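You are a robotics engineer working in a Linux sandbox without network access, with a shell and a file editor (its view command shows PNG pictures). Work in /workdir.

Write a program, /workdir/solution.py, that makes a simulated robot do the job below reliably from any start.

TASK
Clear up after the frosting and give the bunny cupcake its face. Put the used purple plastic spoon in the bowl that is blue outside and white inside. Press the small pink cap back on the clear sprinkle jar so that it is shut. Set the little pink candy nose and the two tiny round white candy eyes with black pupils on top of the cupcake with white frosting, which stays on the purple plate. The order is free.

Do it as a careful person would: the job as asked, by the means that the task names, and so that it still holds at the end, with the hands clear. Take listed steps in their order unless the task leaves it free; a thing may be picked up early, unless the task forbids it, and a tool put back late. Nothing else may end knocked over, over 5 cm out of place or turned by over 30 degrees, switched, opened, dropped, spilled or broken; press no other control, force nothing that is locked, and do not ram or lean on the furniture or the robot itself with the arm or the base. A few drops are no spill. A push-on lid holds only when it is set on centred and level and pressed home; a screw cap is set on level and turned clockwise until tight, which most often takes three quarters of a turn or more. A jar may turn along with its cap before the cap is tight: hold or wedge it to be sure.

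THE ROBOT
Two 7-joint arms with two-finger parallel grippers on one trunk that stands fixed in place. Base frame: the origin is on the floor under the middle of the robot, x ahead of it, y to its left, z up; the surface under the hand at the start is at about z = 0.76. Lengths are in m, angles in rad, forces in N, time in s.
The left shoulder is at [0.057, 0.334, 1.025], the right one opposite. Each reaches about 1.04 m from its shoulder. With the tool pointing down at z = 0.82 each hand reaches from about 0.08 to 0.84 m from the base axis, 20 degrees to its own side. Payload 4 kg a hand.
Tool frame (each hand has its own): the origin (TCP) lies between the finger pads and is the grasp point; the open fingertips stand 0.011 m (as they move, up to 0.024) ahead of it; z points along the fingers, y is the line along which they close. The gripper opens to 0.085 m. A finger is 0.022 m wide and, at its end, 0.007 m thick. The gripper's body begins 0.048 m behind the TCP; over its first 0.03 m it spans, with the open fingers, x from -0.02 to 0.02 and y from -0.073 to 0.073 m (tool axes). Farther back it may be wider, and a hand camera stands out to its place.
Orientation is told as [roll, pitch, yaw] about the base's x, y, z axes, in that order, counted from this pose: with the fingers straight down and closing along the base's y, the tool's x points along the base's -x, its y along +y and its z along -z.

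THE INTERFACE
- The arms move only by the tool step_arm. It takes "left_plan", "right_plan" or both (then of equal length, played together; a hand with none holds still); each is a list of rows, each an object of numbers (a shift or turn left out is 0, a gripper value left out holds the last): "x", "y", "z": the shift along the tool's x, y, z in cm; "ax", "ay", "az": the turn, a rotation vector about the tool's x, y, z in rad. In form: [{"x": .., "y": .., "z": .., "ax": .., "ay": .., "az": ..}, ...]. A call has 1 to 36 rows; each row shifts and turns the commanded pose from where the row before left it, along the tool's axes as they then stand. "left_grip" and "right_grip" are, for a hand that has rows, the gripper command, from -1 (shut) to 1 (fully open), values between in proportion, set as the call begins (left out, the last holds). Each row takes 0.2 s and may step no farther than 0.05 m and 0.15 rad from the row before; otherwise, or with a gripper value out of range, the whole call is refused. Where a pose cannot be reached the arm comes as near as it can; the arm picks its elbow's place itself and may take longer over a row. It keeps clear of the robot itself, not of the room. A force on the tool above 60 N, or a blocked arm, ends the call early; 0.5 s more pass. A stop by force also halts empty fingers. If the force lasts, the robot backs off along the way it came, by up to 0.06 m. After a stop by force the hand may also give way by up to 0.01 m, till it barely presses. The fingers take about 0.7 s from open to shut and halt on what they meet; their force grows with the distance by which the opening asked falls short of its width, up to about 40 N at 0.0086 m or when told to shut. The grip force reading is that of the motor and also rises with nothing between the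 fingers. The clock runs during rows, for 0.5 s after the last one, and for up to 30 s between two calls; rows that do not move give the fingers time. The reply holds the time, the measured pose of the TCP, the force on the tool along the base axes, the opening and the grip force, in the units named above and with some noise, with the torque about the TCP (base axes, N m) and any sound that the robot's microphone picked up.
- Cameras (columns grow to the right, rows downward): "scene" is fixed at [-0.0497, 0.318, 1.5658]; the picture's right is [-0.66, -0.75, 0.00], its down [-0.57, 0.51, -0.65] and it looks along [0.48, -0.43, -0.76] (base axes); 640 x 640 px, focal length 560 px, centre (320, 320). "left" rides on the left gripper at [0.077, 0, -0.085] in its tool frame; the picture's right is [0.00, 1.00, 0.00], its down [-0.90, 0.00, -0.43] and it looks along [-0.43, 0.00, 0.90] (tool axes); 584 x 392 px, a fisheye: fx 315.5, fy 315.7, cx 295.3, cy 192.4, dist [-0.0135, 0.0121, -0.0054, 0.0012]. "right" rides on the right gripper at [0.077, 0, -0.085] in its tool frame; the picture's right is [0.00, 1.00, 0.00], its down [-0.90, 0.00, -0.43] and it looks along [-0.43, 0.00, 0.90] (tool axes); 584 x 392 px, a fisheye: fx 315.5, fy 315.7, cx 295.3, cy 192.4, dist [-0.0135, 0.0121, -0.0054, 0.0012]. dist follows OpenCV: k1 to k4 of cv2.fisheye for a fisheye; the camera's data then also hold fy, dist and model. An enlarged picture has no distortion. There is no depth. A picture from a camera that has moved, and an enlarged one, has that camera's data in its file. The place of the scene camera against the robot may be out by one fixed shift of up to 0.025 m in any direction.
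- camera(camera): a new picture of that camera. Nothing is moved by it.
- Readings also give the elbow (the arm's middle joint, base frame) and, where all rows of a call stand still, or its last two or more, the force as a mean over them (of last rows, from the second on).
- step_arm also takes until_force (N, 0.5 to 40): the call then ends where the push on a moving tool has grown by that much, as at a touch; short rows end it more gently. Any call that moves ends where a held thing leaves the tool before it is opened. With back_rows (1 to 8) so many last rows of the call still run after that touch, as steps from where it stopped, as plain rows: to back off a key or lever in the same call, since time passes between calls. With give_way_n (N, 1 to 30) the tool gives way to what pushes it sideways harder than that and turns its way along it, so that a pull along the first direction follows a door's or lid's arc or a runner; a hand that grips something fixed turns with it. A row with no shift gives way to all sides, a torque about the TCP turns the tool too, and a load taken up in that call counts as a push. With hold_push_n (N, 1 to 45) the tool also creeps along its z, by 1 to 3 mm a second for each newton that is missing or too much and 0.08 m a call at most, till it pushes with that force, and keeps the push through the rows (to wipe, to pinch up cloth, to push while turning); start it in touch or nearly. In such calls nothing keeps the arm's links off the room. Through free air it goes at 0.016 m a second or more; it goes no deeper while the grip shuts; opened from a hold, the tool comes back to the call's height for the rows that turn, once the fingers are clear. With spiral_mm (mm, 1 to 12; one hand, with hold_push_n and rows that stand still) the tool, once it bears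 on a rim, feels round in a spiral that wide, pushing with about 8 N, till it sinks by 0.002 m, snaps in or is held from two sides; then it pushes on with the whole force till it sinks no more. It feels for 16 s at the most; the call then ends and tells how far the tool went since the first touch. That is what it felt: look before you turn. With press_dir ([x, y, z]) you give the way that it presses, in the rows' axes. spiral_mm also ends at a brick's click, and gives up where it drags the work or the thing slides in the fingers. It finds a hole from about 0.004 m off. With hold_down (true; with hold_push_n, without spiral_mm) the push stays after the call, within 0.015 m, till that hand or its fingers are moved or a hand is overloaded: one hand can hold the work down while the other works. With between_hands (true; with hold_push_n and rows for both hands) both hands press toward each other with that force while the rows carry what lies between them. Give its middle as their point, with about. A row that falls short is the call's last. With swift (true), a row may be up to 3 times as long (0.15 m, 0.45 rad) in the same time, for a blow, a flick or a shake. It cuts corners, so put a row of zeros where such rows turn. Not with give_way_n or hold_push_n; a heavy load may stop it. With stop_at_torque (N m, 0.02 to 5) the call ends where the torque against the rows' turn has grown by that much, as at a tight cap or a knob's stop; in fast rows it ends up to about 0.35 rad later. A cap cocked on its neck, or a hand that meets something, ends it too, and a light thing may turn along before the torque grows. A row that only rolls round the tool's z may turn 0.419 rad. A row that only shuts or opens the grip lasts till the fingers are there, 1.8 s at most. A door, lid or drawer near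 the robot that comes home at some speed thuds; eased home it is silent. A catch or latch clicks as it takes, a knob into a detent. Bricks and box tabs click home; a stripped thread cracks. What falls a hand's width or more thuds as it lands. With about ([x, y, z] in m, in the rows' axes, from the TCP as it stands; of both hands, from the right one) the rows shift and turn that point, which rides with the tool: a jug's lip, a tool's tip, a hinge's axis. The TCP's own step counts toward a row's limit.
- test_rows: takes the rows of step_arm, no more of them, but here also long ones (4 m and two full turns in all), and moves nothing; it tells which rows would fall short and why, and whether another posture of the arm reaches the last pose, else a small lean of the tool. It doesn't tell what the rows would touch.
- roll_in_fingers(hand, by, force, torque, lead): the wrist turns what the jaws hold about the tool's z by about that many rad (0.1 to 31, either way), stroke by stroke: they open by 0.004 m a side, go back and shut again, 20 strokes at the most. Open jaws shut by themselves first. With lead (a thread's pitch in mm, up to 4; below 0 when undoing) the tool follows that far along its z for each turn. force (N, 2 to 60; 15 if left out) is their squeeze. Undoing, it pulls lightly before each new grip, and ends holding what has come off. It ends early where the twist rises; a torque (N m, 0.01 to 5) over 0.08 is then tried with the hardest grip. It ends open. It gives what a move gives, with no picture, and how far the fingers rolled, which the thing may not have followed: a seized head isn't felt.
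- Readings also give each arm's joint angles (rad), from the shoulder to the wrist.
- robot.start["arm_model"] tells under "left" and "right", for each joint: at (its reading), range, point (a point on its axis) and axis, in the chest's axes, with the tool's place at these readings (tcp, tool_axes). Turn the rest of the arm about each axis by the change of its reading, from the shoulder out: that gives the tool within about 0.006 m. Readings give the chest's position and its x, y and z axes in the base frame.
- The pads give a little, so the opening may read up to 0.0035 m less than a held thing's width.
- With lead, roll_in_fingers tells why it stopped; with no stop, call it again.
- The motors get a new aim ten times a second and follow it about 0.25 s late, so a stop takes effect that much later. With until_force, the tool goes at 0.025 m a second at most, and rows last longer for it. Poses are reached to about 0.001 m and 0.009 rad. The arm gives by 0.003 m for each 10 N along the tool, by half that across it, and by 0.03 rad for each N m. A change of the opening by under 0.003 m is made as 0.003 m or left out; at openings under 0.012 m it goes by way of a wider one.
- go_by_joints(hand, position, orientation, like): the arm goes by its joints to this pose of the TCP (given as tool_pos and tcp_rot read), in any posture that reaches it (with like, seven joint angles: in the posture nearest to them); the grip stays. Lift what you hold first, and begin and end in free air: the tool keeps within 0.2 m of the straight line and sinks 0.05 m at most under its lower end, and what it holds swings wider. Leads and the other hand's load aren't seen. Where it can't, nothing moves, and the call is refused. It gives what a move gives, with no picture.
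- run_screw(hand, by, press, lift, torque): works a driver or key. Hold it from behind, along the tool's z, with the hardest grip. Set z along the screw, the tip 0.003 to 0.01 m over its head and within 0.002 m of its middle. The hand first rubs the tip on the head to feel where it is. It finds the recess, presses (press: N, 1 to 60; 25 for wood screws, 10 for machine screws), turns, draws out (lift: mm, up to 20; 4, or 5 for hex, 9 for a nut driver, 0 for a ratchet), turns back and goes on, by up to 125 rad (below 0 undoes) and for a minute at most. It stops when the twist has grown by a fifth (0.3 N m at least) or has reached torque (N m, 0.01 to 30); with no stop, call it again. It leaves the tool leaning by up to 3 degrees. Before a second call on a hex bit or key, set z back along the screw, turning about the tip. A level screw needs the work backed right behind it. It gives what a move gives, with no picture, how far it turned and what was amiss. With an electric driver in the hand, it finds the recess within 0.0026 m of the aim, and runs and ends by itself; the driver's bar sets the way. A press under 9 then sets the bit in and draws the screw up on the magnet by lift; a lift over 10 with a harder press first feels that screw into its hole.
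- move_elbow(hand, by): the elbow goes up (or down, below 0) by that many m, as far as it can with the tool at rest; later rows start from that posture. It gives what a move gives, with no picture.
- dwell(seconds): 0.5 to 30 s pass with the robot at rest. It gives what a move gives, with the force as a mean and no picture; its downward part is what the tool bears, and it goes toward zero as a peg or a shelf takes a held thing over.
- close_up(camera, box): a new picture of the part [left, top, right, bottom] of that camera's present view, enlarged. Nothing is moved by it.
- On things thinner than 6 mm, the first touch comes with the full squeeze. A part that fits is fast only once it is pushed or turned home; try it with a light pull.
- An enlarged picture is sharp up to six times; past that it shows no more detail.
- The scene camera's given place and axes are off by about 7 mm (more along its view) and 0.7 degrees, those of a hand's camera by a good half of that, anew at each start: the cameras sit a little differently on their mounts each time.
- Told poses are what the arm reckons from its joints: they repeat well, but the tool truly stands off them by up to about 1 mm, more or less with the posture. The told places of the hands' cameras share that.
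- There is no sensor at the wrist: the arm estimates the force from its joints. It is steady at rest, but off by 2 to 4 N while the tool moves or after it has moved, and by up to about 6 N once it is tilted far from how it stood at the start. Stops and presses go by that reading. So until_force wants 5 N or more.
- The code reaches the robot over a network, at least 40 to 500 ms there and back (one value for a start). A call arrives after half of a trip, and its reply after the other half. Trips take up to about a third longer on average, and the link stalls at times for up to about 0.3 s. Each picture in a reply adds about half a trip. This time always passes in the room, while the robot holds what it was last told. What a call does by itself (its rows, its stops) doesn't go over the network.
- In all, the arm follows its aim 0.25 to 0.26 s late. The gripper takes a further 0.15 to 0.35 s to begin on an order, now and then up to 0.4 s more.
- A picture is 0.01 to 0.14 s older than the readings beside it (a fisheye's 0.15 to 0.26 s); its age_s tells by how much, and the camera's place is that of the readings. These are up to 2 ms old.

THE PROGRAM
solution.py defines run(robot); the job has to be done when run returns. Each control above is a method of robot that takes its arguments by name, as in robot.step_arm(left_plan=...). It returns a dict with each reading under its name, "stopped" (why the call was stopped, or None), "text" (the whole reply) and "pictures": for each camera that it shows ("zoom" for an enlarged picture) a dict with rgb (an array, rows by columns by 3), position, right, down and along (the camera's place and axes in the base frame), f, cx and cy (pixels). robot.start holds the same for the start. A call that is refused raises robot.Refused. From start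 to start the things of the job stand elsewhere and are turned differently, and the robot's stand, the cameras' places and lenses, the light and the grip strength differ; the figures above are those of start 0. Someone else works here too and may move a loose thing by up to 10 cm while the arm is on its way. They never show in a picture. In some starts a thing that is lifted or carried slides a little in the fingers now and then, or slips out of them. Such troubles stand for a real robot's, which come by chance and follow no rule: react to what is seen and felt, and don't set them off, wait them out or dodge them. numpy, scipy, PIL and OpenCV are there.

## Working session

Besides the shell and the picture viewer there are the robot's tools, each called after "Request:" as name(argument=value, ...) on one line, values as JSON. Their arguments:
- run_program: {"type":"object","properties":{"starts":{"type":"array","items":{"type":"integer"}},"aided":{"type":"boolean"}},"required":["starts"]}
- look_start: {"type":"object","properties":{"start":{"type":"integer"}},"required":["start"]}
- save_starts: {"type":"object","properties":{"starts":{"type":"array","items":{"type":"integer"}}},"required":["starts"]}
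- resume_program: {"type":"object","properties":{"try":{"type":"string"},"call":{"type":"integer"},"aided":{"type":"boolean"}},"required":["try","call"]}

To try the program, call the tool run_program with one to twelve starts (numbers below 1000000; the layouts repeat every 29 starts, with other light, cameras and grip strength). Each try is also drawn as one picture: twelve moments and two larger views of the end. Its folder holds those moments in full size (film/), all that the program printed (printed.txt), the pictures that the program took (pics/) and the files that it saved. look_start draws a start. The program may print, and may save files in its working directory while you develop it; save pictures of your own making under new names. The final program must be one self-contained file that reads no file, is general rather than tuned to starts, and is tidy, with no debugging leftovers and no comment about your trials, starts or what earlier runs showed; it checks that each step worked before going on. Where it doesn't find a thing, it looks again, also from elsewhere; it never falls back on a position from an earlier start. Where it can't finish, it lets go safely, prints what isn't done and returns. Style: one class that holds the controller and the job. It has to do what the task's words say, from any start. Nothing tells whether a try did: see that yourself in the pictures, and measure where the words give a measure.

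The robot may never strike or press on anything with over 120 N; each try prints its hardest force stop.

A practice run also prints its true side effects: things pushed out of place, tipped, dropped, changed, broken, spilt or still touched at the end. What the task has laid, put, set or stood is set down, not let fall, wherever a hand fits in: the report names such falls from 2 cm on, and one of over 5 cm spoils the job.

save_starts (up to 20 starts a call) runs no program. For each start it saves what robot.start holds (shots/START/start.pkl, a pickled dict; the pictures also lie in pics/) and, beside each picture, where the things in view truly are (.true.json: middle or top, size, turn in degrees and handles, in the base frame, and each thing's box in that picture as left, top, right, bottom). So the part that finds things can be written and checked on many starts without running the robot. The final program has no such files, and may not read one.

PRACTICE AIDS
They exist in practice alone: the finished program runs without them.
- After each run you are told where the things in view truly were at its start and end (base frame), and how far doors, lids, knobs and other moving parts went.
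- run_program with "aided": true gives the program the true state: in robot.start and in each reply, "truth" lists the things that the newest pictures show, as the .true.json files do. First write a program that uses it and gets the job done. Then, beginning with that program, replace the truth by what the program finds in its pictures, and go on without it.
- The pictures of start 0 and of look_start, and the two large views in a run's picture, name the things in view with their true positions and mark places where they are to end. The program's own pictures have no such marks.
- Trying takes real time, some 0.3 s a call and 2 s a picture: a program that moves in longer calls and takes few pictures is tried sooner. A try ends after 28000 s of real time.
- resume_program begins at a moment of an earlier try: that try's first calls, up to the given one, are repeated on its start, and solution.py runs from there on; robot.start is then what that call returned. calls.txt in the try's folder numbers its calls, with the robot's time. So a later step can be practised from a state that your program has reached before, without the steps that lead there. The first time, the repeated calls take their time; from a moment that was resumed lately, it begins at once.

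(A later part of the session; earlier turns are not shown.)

Request:
run_program(starts=[31,4,34,35,7,11,42,44], aided=true)

```text
start 31: the program ran to its end; ended at 26 s after 18 calls; force stops 0; side effects: none; picture: runs/011_start31/film.png
truly, at the start (base frame, m): plastic spoon middle [0.396, -0.376, 0.766], turned -75.0 degrees; cereal bowl middle [0.56, -0.25, 0.794], turned 90.0 degrees; sprinkle jar middle [0.394, 0.26, 0.812], turned -150.0 degrees; candy nose middle [0.374, -0.217, 0.762], turned 90.0 degrees; frosted cupcake middle [0.397, -0.081, 0.789]; candy eye middle [0.582, -0.129, 0.762], turned -9.0 degrees; golden syrup bottle flip lid middle [0.62, 0.4, 0.931], turned to -0.0 degrees (shut 0.0, open 150.0); jar cap middle [0.43, 0.14, 0.765], turned 90.0 degrees; sugar bunny ear middle [0.437, -0.139, 0.765], turned 114.0 degrees; liquorice whisker middle [0.373, -0.143, 0.764], turned 150.0 degrees; sugar bunny ear middle [0.449, -0.112, 0.765], turned 98.0 degrees; liquorice whisker middle [0.361, -0.118, 0.764], turned 120.0 degrees; plastic plate middle [0.395, -0.1, 0.77], turned 93.0 degrees; turntable platter middle [0.665, -0.53, 0.823], turned to 0.0 degrees (shut 0.0, open 360.0); golden syrup bottle middle [0.62, 0.4, 0.843], turned 110.0 degrees; plastic spoon middle [0.455, 0.375, 0.766], turned -174.0 degrees
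truly, at the end (base frame, m): plastic spoon middle [0.396, -0.376, 0.766], turned -75.0 degrees; cereal bowl middle [0.56, -0.25, 0.794], turned 90.0 degrees; sprinkle jar middle [0.394, 0.26, 0.812], turned -150.0 degrees; candy nose middle [0.374, -0.217, 0.762], turned 90.0 degrees; frosted cupcake middle [0.397, -0.081, 0.789]; candy eye middle [0.582, -0.129, 0.762], turned -9.0 degrees; candy eye middle [0.53, -0.136, 0.762], turned 114.0 degrees; jar cap middle [0.43, 0.14, 0.765], turned 90.0 degrees; golden syrup bottle flip lid middle [0.62, 0.4, 0.931], turned to -0.0 degrees (shut 0.0, open 150.0); sugar bunny ear middle [0.437, -0.139, 0.765], turned 114.0 degrees; sugar bunny ear middle [0.449, -0.112, 0.765], turned 98.0 degrees; golden syrup bottle middle [0.62, 0.4, 0.843], turned 110.0 degrees; liquorice whisker middle [0.373, -0.143, 0.764], turned 150.0 degrees; plastic plate middle [0.395, -0.1, 0.77], turned 93.0 degrees; liquorice whisker middle [0.361, -0.118, 0.764], turned 120.0 degrees; turntable platter middle [0.665, -0.53, 0.823], turned to 0.0 degrees (shut 0.0, open 360.0)
truly, parts that move: golden syrup bottle flip lid turns from 0 (shut) to 150 (open) degrees: -0 at the start, -0 to -0 on the way, -0 at the end; turntable platter turns from 0 (shut) to 360 (open) degrees: 0 at the start, 0 to 0 on the way, 0 at the end

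start 4: the program ran to its end; ended at 28 s after 18 calls; force stops 0; side effects: none; picture: runs/011_start4/film.png
truly, at the start (base frame, m): plastic spoon middle [0.353, -0.277, 0.766], turned -125.0 degrees; cereal bowl middle [0.544, -0.2, 0.794], turned 90.0 degrees; sprinkle jar middle [0.648, 0.265, 0.812], turned -85.0 degrees; candy nose middle [0.614, 0.208, 0.762], turned 2.0 degrees; frosted cupcake middle [0.381, -0.031, 0.789]; candy eye middle [0.576, 0.244, 0.762], turned -142.0 degrees; candy eye middle [0.657, 0.119, 0.762], turned -160.0 degrees; jar cap middle [0.38, 0.19, 0.765], turned 90.0 degrees; golden syrup bottle flip lid middle [0.57, 0.45, 0.931], turned to -0.0 degrees (shut 0.0, open 150.0); sugar bunny ear middle [0.421, -0.089, 0.765], turned 114.0 degrees; sugar bunny ear middle [0.433, -0.062, 0.765], turned 98.0 degrees; liquorice whisker middle [0.357, -0.093, 0.764], turned 150.0 degrees; plastic plate middle [0.379, -0.05, 0.77], turned 93.0 degrees; liquorice whisker middle [0.345, -0.068, 0.764], turned 120.0 degrees; golden syrup bottle middle [0.57, 0.45, 0.843], turned 110.0 degrees; plastic spoon middle [0.439, 0.425, 0.766], turned -174.0 degrees
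truly, at the end (base frame, m): plastic spoon middle [0.353, -0.277, 0.766], turned -125.0 degrees; cereal bowl middle [0.544, -0.2, 0.794], turned 90.0 degrees; sprinkle jar middle [0.648, 0.265, 0.812], turned -85.0 degrees; candy nose middle [0.614, 0.208, 0.762], turned 2.0 degrees; frosted cupcake middle [0.381, -0.031, 0.789]; candy eye middle [0.576, 0.244, 0.762], turned -142.0 degrees; candy eye middle [0.657, 0.119, 0.762], turned -160.0 degrees; turntable platter middle [0.615, -0.48, 0.823], turned to 0.0 degrees (shut 0.0, open 360.0); jar cap middle [0.38, 0.19, 0.765], turned 90.0 degrees; sugar bunny ear middle [0.421, -0.089, 0.765], turned 114.0 degrees; sugar bunny ear middle [0.727, -0.228, 0.765], turned -100.0 degrees; sugar bunny ear middle [0.433, -0.062, 0.765], turned 98.0 degrees; plastic plate middle [0.724, -0.19, 0.77], turned 86.0 degrees; golden syrup bottle middle [0.57, 0.45, 0.843], turned 110.0 degrees; liquorice whisker middle [0.357, -0.093, 0.764], turned 150.0 degrees; sponge middle [0.764, -0.005, 0.776]
truly, parts that move: golden syrup bottle flip lid turns from 0 (shut) to 150 (open) degrees: -0 at the start, -0 to -0 on the way, -0 at the end; turntable platter turns from 0 (shut) to 360 (open) degrees: 0 at the start, 0 to 0 on the way, 0 at the end

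start 34: the program ran to its end; ended at 18 s after 18 calls; force stops 0; side effects: none; picture: runs/011_start34/film.png
truly, at the start (base frame, m): plastic spoon middle [0.487, -0.32, 0.766], turned 39.0 degrees; cereal bowl middle [0.489, -0.153, 0.794], turned -98.0 degrees; sprinkle jar middle [0.469, 0.398, 0.812], turned 113.0 degrees; candy nose middle [0.58, 0.053, 0.762], turned 8.0 degrees; frosted cupcake middle [0.352, 0.063, 0.789]; candy eye middle [0.373, 0.19, 0.762], turned 34.0 degrees; golden syrup bottle flip lid middle [0.62, 0.5, 0.931], turned to -0.0 degrees (shut 0.0, open 150.0); golden syrup bottle middle [0.62, 0.5, 0.843], turned 110.0 degrees; sugar bunny ear middle [0.392, 0.005, 0.765], turned 114.0 degrees; liquorice whisker middle [0.328, 0.001, 0.764], turned 150.0 degrees; sugar bunny ear middle [0.404, 0.032, 0.765], turned 98.0 degrees; plastic plate middle [0.35, 0.044, 0.77], turned 93.0 degrees; liquorice whisker middle [0.316, 0.026, 0.764], turned 120.0 degrees; liquorice whisker middle [0.295, 0.05, 0.764], turned 90.0 degrees; plastic spoon middle [0.41, 0.519, 0.766], turned -174.0 degrees; jar cap middle [0.43, 0.24, 0.765], turned 90.0 degrees
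truly, at the end (base frame, m): plastic spoon middle [0.487, -0.32, 0.766], turned 39.0 degrees; cereal bowl middle [0.489, -0.153, 0.794], turned -98.0 degrees; sprinkle jar middle [0.469, 0.398, 0.812], turned 113.0 degrees; candy nose middle [0.58, 0.053, 0.762], turned 8.0 degrees; frosted cupcake middle [0.352, 0.063, 0.789]; turntable platter middle [0.665, -0.43, 0.823], turned to 0.0 degrees (shut 0.0, open 360.0); jar cap middle [0.43, 0.24, 0.765], turned 90.0 degrees; sponge middle [0.735, 0.089, 0.776]; sugar bunny ear middle [0.404, 0.032, 0.765], turned 98.0 degrees; cake turntable middle [0.665, -0.43, 0.786], turned 90.0 degrees; sugar bunny ear middle [0.392, 0.005, 0.765], turned 114.0 degrees; plastic plate middle [0.35, 0.044, 0.77], turned 93.0 degrees; sugar bunny ear middle [0.698, -0.134, 0.765], turned -100.0 degrees; liquorice whisker middle [0.316, 0.026, 0.764], turned 120.0 degrees; liquorice whisker middle [0.328, 0.001, 0.764], turned 150.0 degrees; sugar bunny ear middle [0.728, -0.054, 0.765], turned 130.0 degrees
truly, parts that move: golden syrup bottle flip lid turns from 0 (shut) to 150 (open) degrees: -0 at the start, -0 to -0 on the way, -0 at the end; turntable platter turns from 0 (shut) to 360 (open) degrees: 0 at the start, 0 to 0 on the way, 0 at the end

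start 35: the program ran to its end; ended at 22 s after 18 calls; force stops 0; side effects: none; picture: runs/011_start35/film.png
truly, at the start (base frame, m): plastic spoon middle [0.381, -0.454, 0.766], turned -122.0 degrees; cereal bowl middle [0.515, -0.276, 0.794], turned 90.0 degrees; sprinkle jar middle [0.615, 0.217, 0.812], turned -84.0 degrees; candy nose middle [0.488, -0.096, 0.762], turned -45.0 degrees; frosted cupcake middle [0.352, -0.107, 0.789]; candy eye middle [0.507, -0.147, 0.762], turned 93.0 degrees; candy eye middle [0.531, 0.031, 0.762], turned 10.0 degrees; jar cap middle [0.43, 0.19, 0.765], turned 90.0 degrees; sugar bunny ear middle [0.392, -0.165, 0.765], turned 114.0 degrees; sugar bunny ear middle [0.404, -0.138, 0.765], turned 98.0 degrees; liquorice whisker middle [0.328, -0.169, 0.764], turned 150.0 degrees; plastic plate middle [0.35, -0.126, 0.77], turned 93.0 degrees; liquorice whisker middle [0.316, -0.144, 0.764], turned 120.0 degrees; plastic spoon middle [0.41, 0.349, 0.766], turned -174.0 degrees; liquorice whisker middle [0.295, -0.12, 0.764], turned 90.0 degrees; golden syrup bottle flip lid middle [0.62, 0.45, 0.931], turned to -0.0 degrees (shut 0.0, open 150.0)
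truly, at the end (base frame, m): plastic spoon middle [0.381, -0.454, 0.766], turned -122.0 degrees; cereal bowl middle [0.515, -0.276, 0.794], turned 90.0 degrees; sprinkle jar middle [0.615, 0.217, 0.812], turned -84.0 degrees; candy nose middle [0.488, -0.096, 0.762], turned -45.0 degrees; frosted cupcake middle [0.352, -0.107, 0.789]; candy eye middle [0.507, -0.147, 0.762], turned 93.0 degrees; candy eye middle [0.531, 0.031, 0.762], turned 10.0 degrees; jar cap middle [0.43, 0.19, 0.765], turned 90.0 degrees; sugar bunny ear middle [0.392, -0.165, 0.765], turned 114.0 degrees; sugar bunny ear middle [0.404, -0.138, 0.765], turned 98.0 degrees; turntable platter middle [0.665, -0.48, 0.823], turned to 0.0 degrees (shut 0.0, open 360.0); plastic plate middle [0.695, -0.266, 0.77], turned 86.0 degrees; sugar bunny ear middle [0.698, -0.304, 0.765], turned -100.0 degrees; liquorice whisker middle [0.328, -0.169, 0.764], turned 150.0 degrees; plastic plate middle [0.35, -0.126, 0.77], turned 93.0 degrees; sugar bunny ear middle [0.73, -0.301, 0.765], turned 100.0 degrees
truly, parts that move: golden syrup bottle flip lid turns from 0 (shut) to 150 (open) degrees: -0 at the start, -0 to -0 on the way, -0 at the end; turntable platter turns from 0 (shut) to 360 (open) degrees: 0 at the start, 0 to 0 on the way, 0 at the end

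start 7: the program ran to its end; ended at 27 s after 18 calls; force stops 0; side effects: none; picture: runs/011_start7/film.png
truly, at the start (base frame, m): plastic spoon middle [0.408, -0.302, 0.766], turned 23.0 degrees; cereal bowl middle [0.515, -0.124, 0.794], turned 90.0 degrees; sprinkle jar middle [0.726, 0.337, 0.812], turned 66.0 degrees; candy nose middle [0.53, 0.106, 0.762], turned 101.0 degrees; frosted cupcake middle [0.352, 0.045, 0.789]; golden syrup bottle flip lid middle [0.62, 0.5, 0.931], turned to -0.0 degrees (shut 0.0, open 150.0); jar cap middle [0.43, 0.24, 0.765], turned 90.0 degrees; golden syrup bottle middle [0.62, 0.5, 0.843], turned 110.0 degrees; plastic spoon middle [0.41, 0.501, 0.766], turned -174.0 degrees; sugar bunny ear middle [0.392, -0.013, 0.765], turned 114.0 degrees; sugar bunny ear middle [0.404, 0.014, 0.765], turned 98.0 degrees; liquorice whisker middle [0.328, -0.017, 0.764], turned 150.0 degrees; plastic plate middle [0.35, 0.026, 0.77], turned 93.0 degrees; liquorice whisker middle [0.316, 0.008, 0.764], turned 120.0 degrees; liquorice whisker middle [0.295, 0.032, 0.764], turned 90.0 degrees; plain cupcake in a blue case middle [0.389, 0.655, 0.801]
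truly, at the end (base frame, m): plastic spoon middle [0.408, -0.302, 0.766], turned 23.0 degrees; cereal bowl middle [0.515, -0.124, 0.794], turned 90.0 degrees; sprinkle jar middle [0.726, 0.337, 0.812], turned 66.0 degrees; candy nose middle [0.53, 0.106, 0.762], turned 101.0 degrees; frosted cupcake middle [0.352, 0.045, 0.789]; turntable platter middle [0.665, -0.43, 0.823], turned to 0.0 degrees (shut 0.0, open 360.0); jar cap middle [0.43, 0.24, 0.765], turned 90.0 degrees; sponge middle [0.735, 0.071, 0.776]; cake turntable middle [0.665, -0.43, 0.786], turned 90.0 degrees; sugar bunny ear middle [0.404, 0.014, 0.765], turned 98.0 degrees; sugar bunny ear middle [0.392, -0.013, 0.765], turned 114.0 degrees; plastic plate middle [0.35, 0.026, 0.77], turned 93.0 degrees; sugar bunny ear middle [0.698, -0.152, 0.765], turned -100.0 degrees; plastic plate middle [0.695, -0.114, 0.77], turned 86.0 degrees; liquorice whisker middle [0.316, 0.008, 0.764], turned 120.0 degrees; sugar bunny ear middle [0.73, -0.149, 0.765], turned 100.0 degrees
truly, parts that move: golden syrup bottle flip lid turns from 0 (shut) to 150 (open) degrees: -0 at the start, -0 to -0 on the way, -0 at the end; turntable platter turns from 0 (shut) to 360 (open) degrees: 0 at the start, 0 to 0 on the way, 0 at the end

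start 11: the program ran to its end; ended at 24 s after 18 calls; force stops 0; side effects: none; picture: runs/011_start11/film.png
truly, at the start (base frame, m): plastic spoon middle [0.475, -0.588, 0.766], turned -163.0 degrees; cereal bowl middle [0.515, -0.329, 0.794], turned 90.0 degrees; sprinkle jar middle [0.544, 0.045, 0.812], turned -154.0 degrees; candy nose middle [0.63, -0.128, 0.762], turned 135.0 degrees; frosted cupcake middle [0.352, -0.16, 0.789]; candy eye middle [0.673, -0.011, 0.762], turned 47.0 degrees; candy eye middle [0.538, -0.128, 0.762], turned 83.0 degrees; sugar bunny ear middle [0.392, -0.218, 0.765], turned 114.0 degrees; sugar bunny ear middle [0.404, -0.191, 0.765], turned 98.0 degrees; liquorice whisker middle [0.328, -0.222, 0.764], turned 150.0 degrees; plastic plate middle [0.35, -0.179, 0.77], turned 93.0 degrees; liquorice whisker middle [0.316, -0.197, 0.764], turned 120.0 degrees; liquorice whisker middle [0.296, -0.173, 0.764], turned 90.0 degrees; turntable platter middle [0.665, -0.53, 0.823], turned to 0.0 degrees (shut 0.0, open 360.0); plastic plate middle [0.695, -0.319, 0.77], turned 86.0 degrees; sugar bunny ear middle [0.698, -0.357, 0.765], turned -100.0 degrees
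truly, at the end (base frame, m): plastic spoon middle [0.475, -0.588, 0.766], turned -163.0 degrees; cereal bowl middle [0.515, -0.329, 0.794], turned 90.0 degrees; sprinkle jar middle [0.544, 0.045, 0.812], turned -154.0 degrees; candy nose middle [0.63, -0.128, 0.762], turned 135.0 degrees; frosted cupcake middle [0.352, -0.16, 0.789]; candy eye middle [0.673, -0.011, 0.762], turned 47.0 degrees; candy eye middle [0.538, -0.128, 0.762], turned 83.0 degrees; jar cap middle [0.43, 0.14, 0.765], turned 90.0 degrees; sugar bunny ear middle [0.392, -0.218, 0.765], turned 114.0 degrees; sugar bunny ear middle [0.404, -0.191, 0.765], turned 98.0 degrees; liquorice whisker middle [0.328, -0.222, 0.764], turned 150.0 degrees; plastic plate middle [0.35, -0.179, 0.77], turned 93.0 degrees; plastic plate middle [0.695, -0.319, 0.77], turned 86.0 degrees; golden syrup bottle middle [0.62, 0.4, 0.843], turned 110.0 degrees; plastic spoon middle [0.41, 0.296, 0.766], turned -174.0 degrees; sugar bunny ear middle [0.698, -0.357, 0.765], turned -100.0 degrees
truly, parts that move: turntable platter turns from 0 (shut) to 360 (open) degrees: 0 at the start, 0 to 0 on the way, 0 at the end; golden syrup bottle flip lid turns from 0 (shut) to 150 (open) degrees: -0 at the start, -0 to -0 on the way, -0 at the end

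start 42: the program ran to its end; ended at 24 s after 18 calls; force stops 0; side effects: none; picture: runs/011_start42/film.png
truly, at the start (base frame, m): plastic spoon middle [0.317, -0.291, 0.766], turned 163.0 degrees; cereal bowl middle [0.519, -0.25, 0.794], turned 90.0 degrees; sprinkle jar middle [0.742, 0.074, 0.812], turned 91.0 degrees; candy nose middle [0.564, -0.085, 0.762], turned 53.0 degrees; frosted cupcake middle [0.356, -0.081, 0.789]; jar cap middle [0.38, 0.14, 0.765], turned 90.0 degrees; golden syrup bottle flip lid middle [0.57, 0.4, 0.931], turned to -0.0 degrees (shut 0.0, open 150.0); sugar bunny ear middle [0.396, -0.139, 0.765], turned 114.0 degrees; golden syrup bottle middle [0.57, 0.4, 0.843], turned 110.0 degrees; sugar bunny ear middle [0.408, -0.112, 0.765], turned 98.0 degrees; plastic spoon middle [0.414, 0.375, 0.766], turned -174.0 degrees; plastic plate middle [0.354, -0.1, 0.77], turned 93.0 degrees; liquorice whisker middle [0.332, -0.143, 0.764], turned 150.0 degrees; liquorice whisker middle [0.32, -0.118, 0.764], turned 120.0 degrees; liquorice whisker middle [0.299, -0.094, 0.764], turned 90.0 degrees; ramekin middle [0.675, 0.345, 0.783], turned 90.0 degrees
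truly, at the end (base frame, m): plastic spoon middle [0.317, -0.291, 0.766], turned 163.0 degrees; cereal bowl middle [0.519, -0.25, 0.794], turned 90.0 degrees; sprinkle jar middle [0.742, 0.074, 0.812], turned 91.0 degrees; candy nose middle [0.564, -0.085, 0.762], turned 53.0 degrees; frosted cupcake middle [0.356, -0.081, 0.789]; golden syrup bottle flip lid middle [0.57, 0.4, 0.931], turned to -0.0 degrees (shut 0.0, open 150.0); jar cap middle [0.38, 0.14, 0.765], turned 90.0 degrees; golden syrup bottle middle [0.57, 0.4, 0.843], turned 110.0 degrees; sugar bunny ear middle [0.396, -0.139, 0.765], turned 114.0 degrees; sugar bunny ear middle [0.702, -0.278, 0.765], turned -100.0 degrees; plastic plate middle [0.699, -0.24, 0.77], turned 86.0 degrees; turntable platter middle [0.615, -0.53, 0.823], turned to 0.0 degrees (shut 0.0, open 360.0); sugar bunny ear middle [0.408, -0.112, 0.765], turned 98.0 degrees; ramekin middle [0.675, 0.345, 0.783], turned 90.0 degrees; liquorice whisker middle [0.332, -0.143, 0.764], turned 150.0 degrees; sugar bunny ear middle [0.734, -0.275, 0.765], turned 100.0 degrees
truly, parts that move: golden syrup bottle flip lid turns from 0 (shut) to 150 (open) degrees: -0 at the start, -0 to -0 on the way, -0 at the end; turntable platter turns from 0 (shut) to 360 (open) degrees: 0 at the start, 0 to 0 on the way, 0 at the end

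start 44: the program ran to its end; ended at 25 s after 18 calls; force stops 0; side effects: none; picture: runs/011_start44/film.png
truly, at the start (base frame, m): plastic spoon middle [0.393, -0.498, 0.766], turned 89.0 degrees; cereal bowl middle [0.515, -0.272, 0.794], turned 90.0 degrees; sprinkle jar middle [0.601, 0.212, 0.812], turned -38.0 degrees; candy nose middle [0.703, 0.074, 0.762], turned 135.0 degrees; frosted cupcake middle [0.352, -0.103, 0.789]; jar cap middle [0.43, 0.19, 0.765], turned 90.0 degrees; sugar bunny ear middle [0.392, -0.161, 0.765], turned 114.0 degrees; liquorice whisker middle [0.328, -0.165, 0.764], turned 150.0 degrees; sugar bunny ear middle [0.404, -0.134, 0.765], turned 98.0 degrees; plastic plate middle [0.35, -0.122, 0.77], turned 93.0 degrees; liquorice whisker middle [0.316, -0.14, 0.764], turned 120.0 degrees; golden syrup bottle flip lid middle [0.62, 0.45, 0.931], turned to -0.0 degrees (shut 0.0, open 150.0); liquorice whisker middle [0.296, -0.116, 0.764], turned 90.0 degrees; plastic spoon middle [0.41, 0.353, 0.766], turned -174.0 degrees; golden syrup bottle middle [0.62, 0.45, 0.843], turned 110.0 degrees
truly, at the end (base frame, m): plastic spoon middle [0.393, -0.498, 0.766], turned 89.0 degrees; cereal bowl middle [0.515, -0.272, 0.794], turned 90.0 degrees; sprinkle jar middle [0.601, 0.212, 0.812], turned -38.0 degrees; candy nose middle [0.703, 0.074, 0.762], turned 135.0 degrees; frosted cupcake middle [0.352, -0.103, 0.789]; candy eye middle [0.612, -0.001, 0.762], turned -129.0 degrees; candy eye middle [0.546, -0.019, 0.762], turned 151.0 degrees; jar cap middle [0.43, 0.19, 0.765], turned 90.0 degrees; sugar bunny ear middle [0.392, -0.161, 0.765], turned 114.0 degrees; turntable platter middle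 [0.665, -0.48, 0.823], turned to 0.0 degrees (shut 0.0, open 360.0); sugar bunny ear middle [0.404, -0.134, 0.765], turned 98.0 degrees; plastic plate middle [0.695, -0.262, 0.77], turned 86.0 degrees; sugar bunny ear middle [0.698, -0.3, 0.765], turned -100.0 degrees; golden syrup bottle flip lid middle [0.62, 0.45, 0.931], turned to -0.0 degrees (shut 0.0, open 150.0); liquorice whisker middle [0.328, -0.165, 0.764], turned 150.0 degrees; sugar bunny ear middle [0.73, -0.297, 0.765], turned 100.0 degrees
truly, parts that move: golden syrup bottle flip lid turns from 0 (shut) to 150 (open) degrees: -0 at the start, -0 to -0 on the way, -0 at the end; turntable platter turns from 0 (shut) to 360 (open) degrees: 0 at the start, 0 to 0 on the way, 0 at the end
```

```bash
cd /workdir && ls -la . dev runs tmp | head -120 && cat dev/core.py dev/helpers.py dev/geo.py dev/montage.py
```

```text
.:
total 44
drwxr-xr-x  8 agent agent 4096 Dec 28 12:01 .
drwxr-xr-x 22 root  root  4096 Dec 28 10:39 ..
drwxr-xr-x  2 agent agent 4096 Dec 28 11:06 dev
drwxr-xr-x  2 agent agent 4096 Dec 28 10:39 pics
drwxr-xr-x 24 agent agent 4096 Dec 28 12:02 runs
drwxr-xr-x 21 agent agent 4096 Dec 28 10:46 shots
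-rw-r--r--  1 agent agent 4100 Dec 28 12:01 solution.py
drwxr-xr-x  3 agent agent 4096 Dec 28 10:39 start0
drwxr-xr-x  2 agent agent 4096 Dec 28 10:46 tmp

dev:
total 32
drwxr-xr-x 2 agent agent 4096 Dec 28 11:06 .
drwxr-xr-x 8 agent agent 4096 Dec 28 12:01 ..
-rw-r--r-- 1 agent agent 5229 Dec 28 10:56 aided1.py
-rw-r--r-- 1 agent agent 3503 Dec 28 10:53 core.py
-rw-r--r-- 1 agent agent  537 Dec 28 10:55 geo.py
-rw-r--r-- 1 agent agent 1061 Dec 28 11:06 helpers.py
-rw-r--r-- 1 agent agent  624 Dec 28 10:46 montage.py

runs:
total 96
drwxr-xr-x 24 agent agent 4096 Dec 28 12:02 .
drwxr-xr-x  8 agent agent 4096 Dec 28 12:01 ..
drwxr-xr-x  4 agent agent 4096 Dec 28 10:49 003_start0
drwxr-xr-x  4 agent agent 4096 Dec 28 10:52 004_start29
drwxr-xr-x  4 agent agent 4096 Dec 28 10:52 004_start3
drwxr-xr-x  4 agent agent 4096 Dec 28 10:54 005_start12
drwxr-xr-x  4 agent agent 4096 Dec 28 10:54 005_start29
drwxr-xr-x  4 agent agent 4096 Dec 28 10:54 005_start3
drwxr-xr-x  4 agent agent 4096 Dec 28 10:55 006_start12
drwxr-xr-x  4 agent agent 4096 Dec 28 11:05 007_start29
drwxr-xr-x  4 agent agent 4096 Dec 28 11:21 008_start29
drwxr-xr-x  4 agent agent 4096 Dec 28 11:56 009_start29
drwxr-xr-x  4 agent agent 4096 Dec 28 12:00 010_start1
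drwxr-xr-x  4 agent agent 4096 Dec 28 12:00 010_start10
drwxr-xr-x  4 agent agent 4096 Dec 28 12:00 010_start37
drwxr-xr-x  4 agent agent 4096 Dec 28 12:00 010_start8
drwxr-xr-x  4 agent agent 4096 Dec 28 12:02 011_start11
drwxr-xr-x  4 agent agent 4096 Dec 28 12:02 011_start31
drwxr-xr-x  4 agent agent 4096 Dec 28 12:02 011_start34
drwxr-xr-x  4 agent agent 4096 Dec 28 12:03 011_start35
drwxr-xr-x  4 agent agent 4096 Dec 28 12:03 011_start4
drwxr-xr-x  4 agent agent 4096 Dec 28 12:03 011_start42
drwxr-xr-x  4 agent agent 4096 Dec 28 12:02 011_start44
drwxr-xr-x  4 agent agent 4096 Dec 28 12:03 011_start7

tmp:
total 8900
drwxr-xr-x 2 agent agent    4096 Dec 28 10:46 .
drwxr-xr-x 8 agent agent    4096 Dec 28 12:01 ..
-rw-r--r-- 1 agent agent 2188494 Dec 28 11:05 m1.png
-rw-r--r-- 1 agent agent 2757668 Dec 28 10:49 m2.png
-rw-r--r-- 1 agent agent 4149979 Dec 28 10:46 m3.png
import numpy as np, pickle, time, cv2
from scipy.spatial.transform import Rotation as Rot
R0=np.diag([-1.,1.,-1.])
def rot(rpy): return Rot.from_euler('xyz',rpy).as_matrix()@R0
def grip_of(w): return float(np.clip(w/0.0425-1,-1,1))
class P:
    def __init__(s,robot):
        s.r=robot; s.last=robot.start; s.views=[]; s.truth={}; s.n=0
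        s.logf=open('log.txt','w')
        s.note(robot.start)
    def note(s,rep):
        tr=rep.get('truth')
        if tr is not None: s.rawtruth=tr
    def rec(s,tag,rep,h=None):
        s.n+=1
        if 'left_tool_pos' in rep: s.last=rep
        s.note(rep)
        if h:
            extra=[l for l in rep['text'].split('\n') if not l.startswith(('left','right','chest','time_s','truth'))]
            s.log(s.n,tag,h,'t',rep['time_s'],'p',rep[h+'_tool_pos'],'r',rep[h+'_tcp_rot'],'F',rep[h+'_force'],'w',rep[h+'_width'],'g',rep[h+'_grasp_force'],extra,rep['stopped'] or '')
        return rep
    def log(s,*a): print(*a,file=s.logf,flush=True)
    def heading(s,h):
        p,R=s.pose(h); fore=p-0.31*R[:,2]-np.array(s.last[h+'_elbow'])
        guess=np.arctan2(fore[1],fore[0])+np.pi+(-1 if h=='left' else 1)*s.last[h+'_joint angles'][6]
        yaw=np.arctan2(-R[0,1],R[1,1])
        return yaw+2*np.pi*np.round((guess-yaw)/(2*np.pi))
    def pose(s,h): return np.array(s.last[h+'_tool_pos']),rot(s.last[h+'_tcp_rot'])
    def rows(s,h,p,yaw,pitch,n=None,step=0.045):
        p0,Ra=s.pose(h)
        y0=s.heading(h)
        if yaw is None: yaw=y0
        tilt0=Rot.from_matrix(Ra@rot([0,0,y0]).T).as_rotvec()
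        tilt1=Rot.from_matrix(rot([0,pitch,yaw])@rot([0,0,yaw]).T).as_rotvec()
        d=np.array(p)-p0
        need=int(max(1,np.ceil(np.linalg.norm(d)/step),np.ceil((abs(yaw-y0)+np.linalg.norm(tilt1-tilt0))/0.14)))
        if n is None: return need
        rows=[];R=Ra
        for i in range(1,n+1):
            a=i/n
            Rn=Rot.from_rotvec(tilt0*(1-a)+tilt1*a).as_matrix()@rot([0,0,y0+(yaw-y0)*a])
            t=R.T@d/n*100; rv=Rot.from_matrix(R.T@Rn).as_rotvec(); R=Rn
            rows.append({k:float(v) for k,v in zip(('x','y','z','ax','ay','az'),(*t,*rv))})
        return rows
    def multi(s,goals,tag='multi',step=0.045,grip=None,still=0,**kw):
        n=max(s.rows(h,*g,step=step) for h,g in goals.items())
        plans={h:s.rows(h,*g,n=n)+[{'x':0}]*still for h,g in goals.items()}
        for i in range(0,n+still,36):
            a={h+'_plan':r[i:i+36] for h,r in plans.items()}
            if grip is not None:
                for h in goals: a[h+'_grip']=grip_of(grip)
            rep=s.rec(tag,s.r.step_arm(**a,**kw),list(goals)[0])
            if rep['stopped']: break
        return rep
    def move(s,h,p,yaw=None,pitch=0,tag='move',**kw):
        return s.multi({h:(p,yaw,pitch)},tag=tag,**kw)
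    def fine(s,h,p,yaw=None,pitch=0,**kw):
        s.move(h,p,yaw,pitch,**kw)
        if np.linalg.norm(s.pose(h)[0]-p)>0.0005: s.move(h,p,yaw,pitch,tag='fine')
    def grip(s,h,w,n=4):
        return s.rec('grip %.4f'%w,s.r.step_arm(**{h+'_plan':[{'x':0}]*n,h+'_grip':grip_of(w)}),h)
    def look(s,h,tag='',box=None):
        rep=s.r.camera(camera=h) if box is None else s.r.close_up(camera=h,box=[int(b) for b in box])
        s.rec(tag,rep)
        v=dict(list(rep['pictures'].values())[0]); v['hand']=h; v['tag']=tag; v['truth']=rep.get('truth')
        if h!='scene': v['tool']=s.pose(h); v['width']=s.last[h+'_width']
        s.views.append(v); return v
    def save(s): pickle.dump(s.views,open('views.pkl','wb'))
def tip(w): return float(np.interp(w,[0,0.021,0.04,0.054,0.07,0.085],[0.0239,0.0243,0.0228,0.0203,0.0165,0.0114]))
def things(s,name): return [t for t in s.rawtruth if t['name']==name]
def near(s,name,p): 
    c=things(s,name)
    return min(c,key=lambda t:np.linalg.norm(np.array(t['centre'][:2])-p[:2])) if c else None
def show(s,tag,*names):
    for n in names:
        for t in things(s,n): s.log('   TRUTH',tag,{k:v for k,v in t.items() if k not in('box','corners')})
def down(s,h,z,f=5,step=0.001,tag='touch',**kw):
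    p,_=s.pose(h); n=int(np.ceil((p[2]-z)/step))
    R=s.pose(h)[1]; d=R.T@np.array([0,0,-step*100])
    for i in range(0,n,36):
        rep=s.rec(tag,s.r.step_arm(**{h+'_plan':[dict(x=float(d[0]),y=float(d[1]),z=float(d[2]))]*min(36,n-i)},until_force=f,**kw),h)
        if rep['stopped']: return True
    return False
def up(s,h,dz,step=0.02,tag='up'):
    R=s.pose(h)[1]; n=int(np.ceil(abs(dz)/step)); d=R.T@np.array([0,0,dz/n*100])
    return s.rec(tag,s.r.step_arm(**{h+'_plan':[dict(x=float(d[0]),y=float(d[1]),z=float(d[2]))]*n}),h)
import numpy as np, cv2
def project(v,P):
    d=np.asarray(P)-v['position']; x=d@v['right']; y=d@v['down']; z=d@v['along']
    if 'dist' in v:
        r=np.hypot(x,y)+1e-12; th=np.arctan2(r,z); k=v['dist']; t2=th*th
        td=th*(1+t2*(k[0]+t2*(k[1]+t2*(k[2]+t2*k[3]))))
        return np.stack([v['cx']+v['f']*td*x/r, v['cy']+v['fy']*td*y/r],-1)
    return np.stack([v['cx']+v['f']*x/z, v['cy']+v['f']*y/z],-1)
def sample(v,P):
    uv=project(v,P).astype(np.float32)
    return cv2.remap(v['rgb'],uv[...,0],uv[...,1],cv2.INTER_LINEAR)
import sys, cv2, numpy as np
def montage(files, out, cols=3, scale=1.0):
    ims=[cv2.imread(f) if isinstance(f,str) else f for f in files]
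    h=max(i.shape[0] for i in ims); w=max(i.shape[1] for i in ims)
    rows=(len(ims)+cols-1)//cols
    M=np.zeros((rows*h,cols*w,3),np.uint8)
    for k,i in enumerate(ims):
        r,c=divmod(k,cols); M[r*h:r*h+i.shape[0],c*w:c*w+i.shape[1]]=i
    if scale!=1: M=cv2.resize(M,None,fx=scale,fy=scale,interpolation=cv2.INTER_AREA if scale<1 else cv2.INTER_CUBIC)
    cv2.imwrite(out,M)
if __name__=='__main__':
    montage(sys.argv[4:],sys.argv[1],int(sys.argv[2]),float(sys.argv[3]))
```

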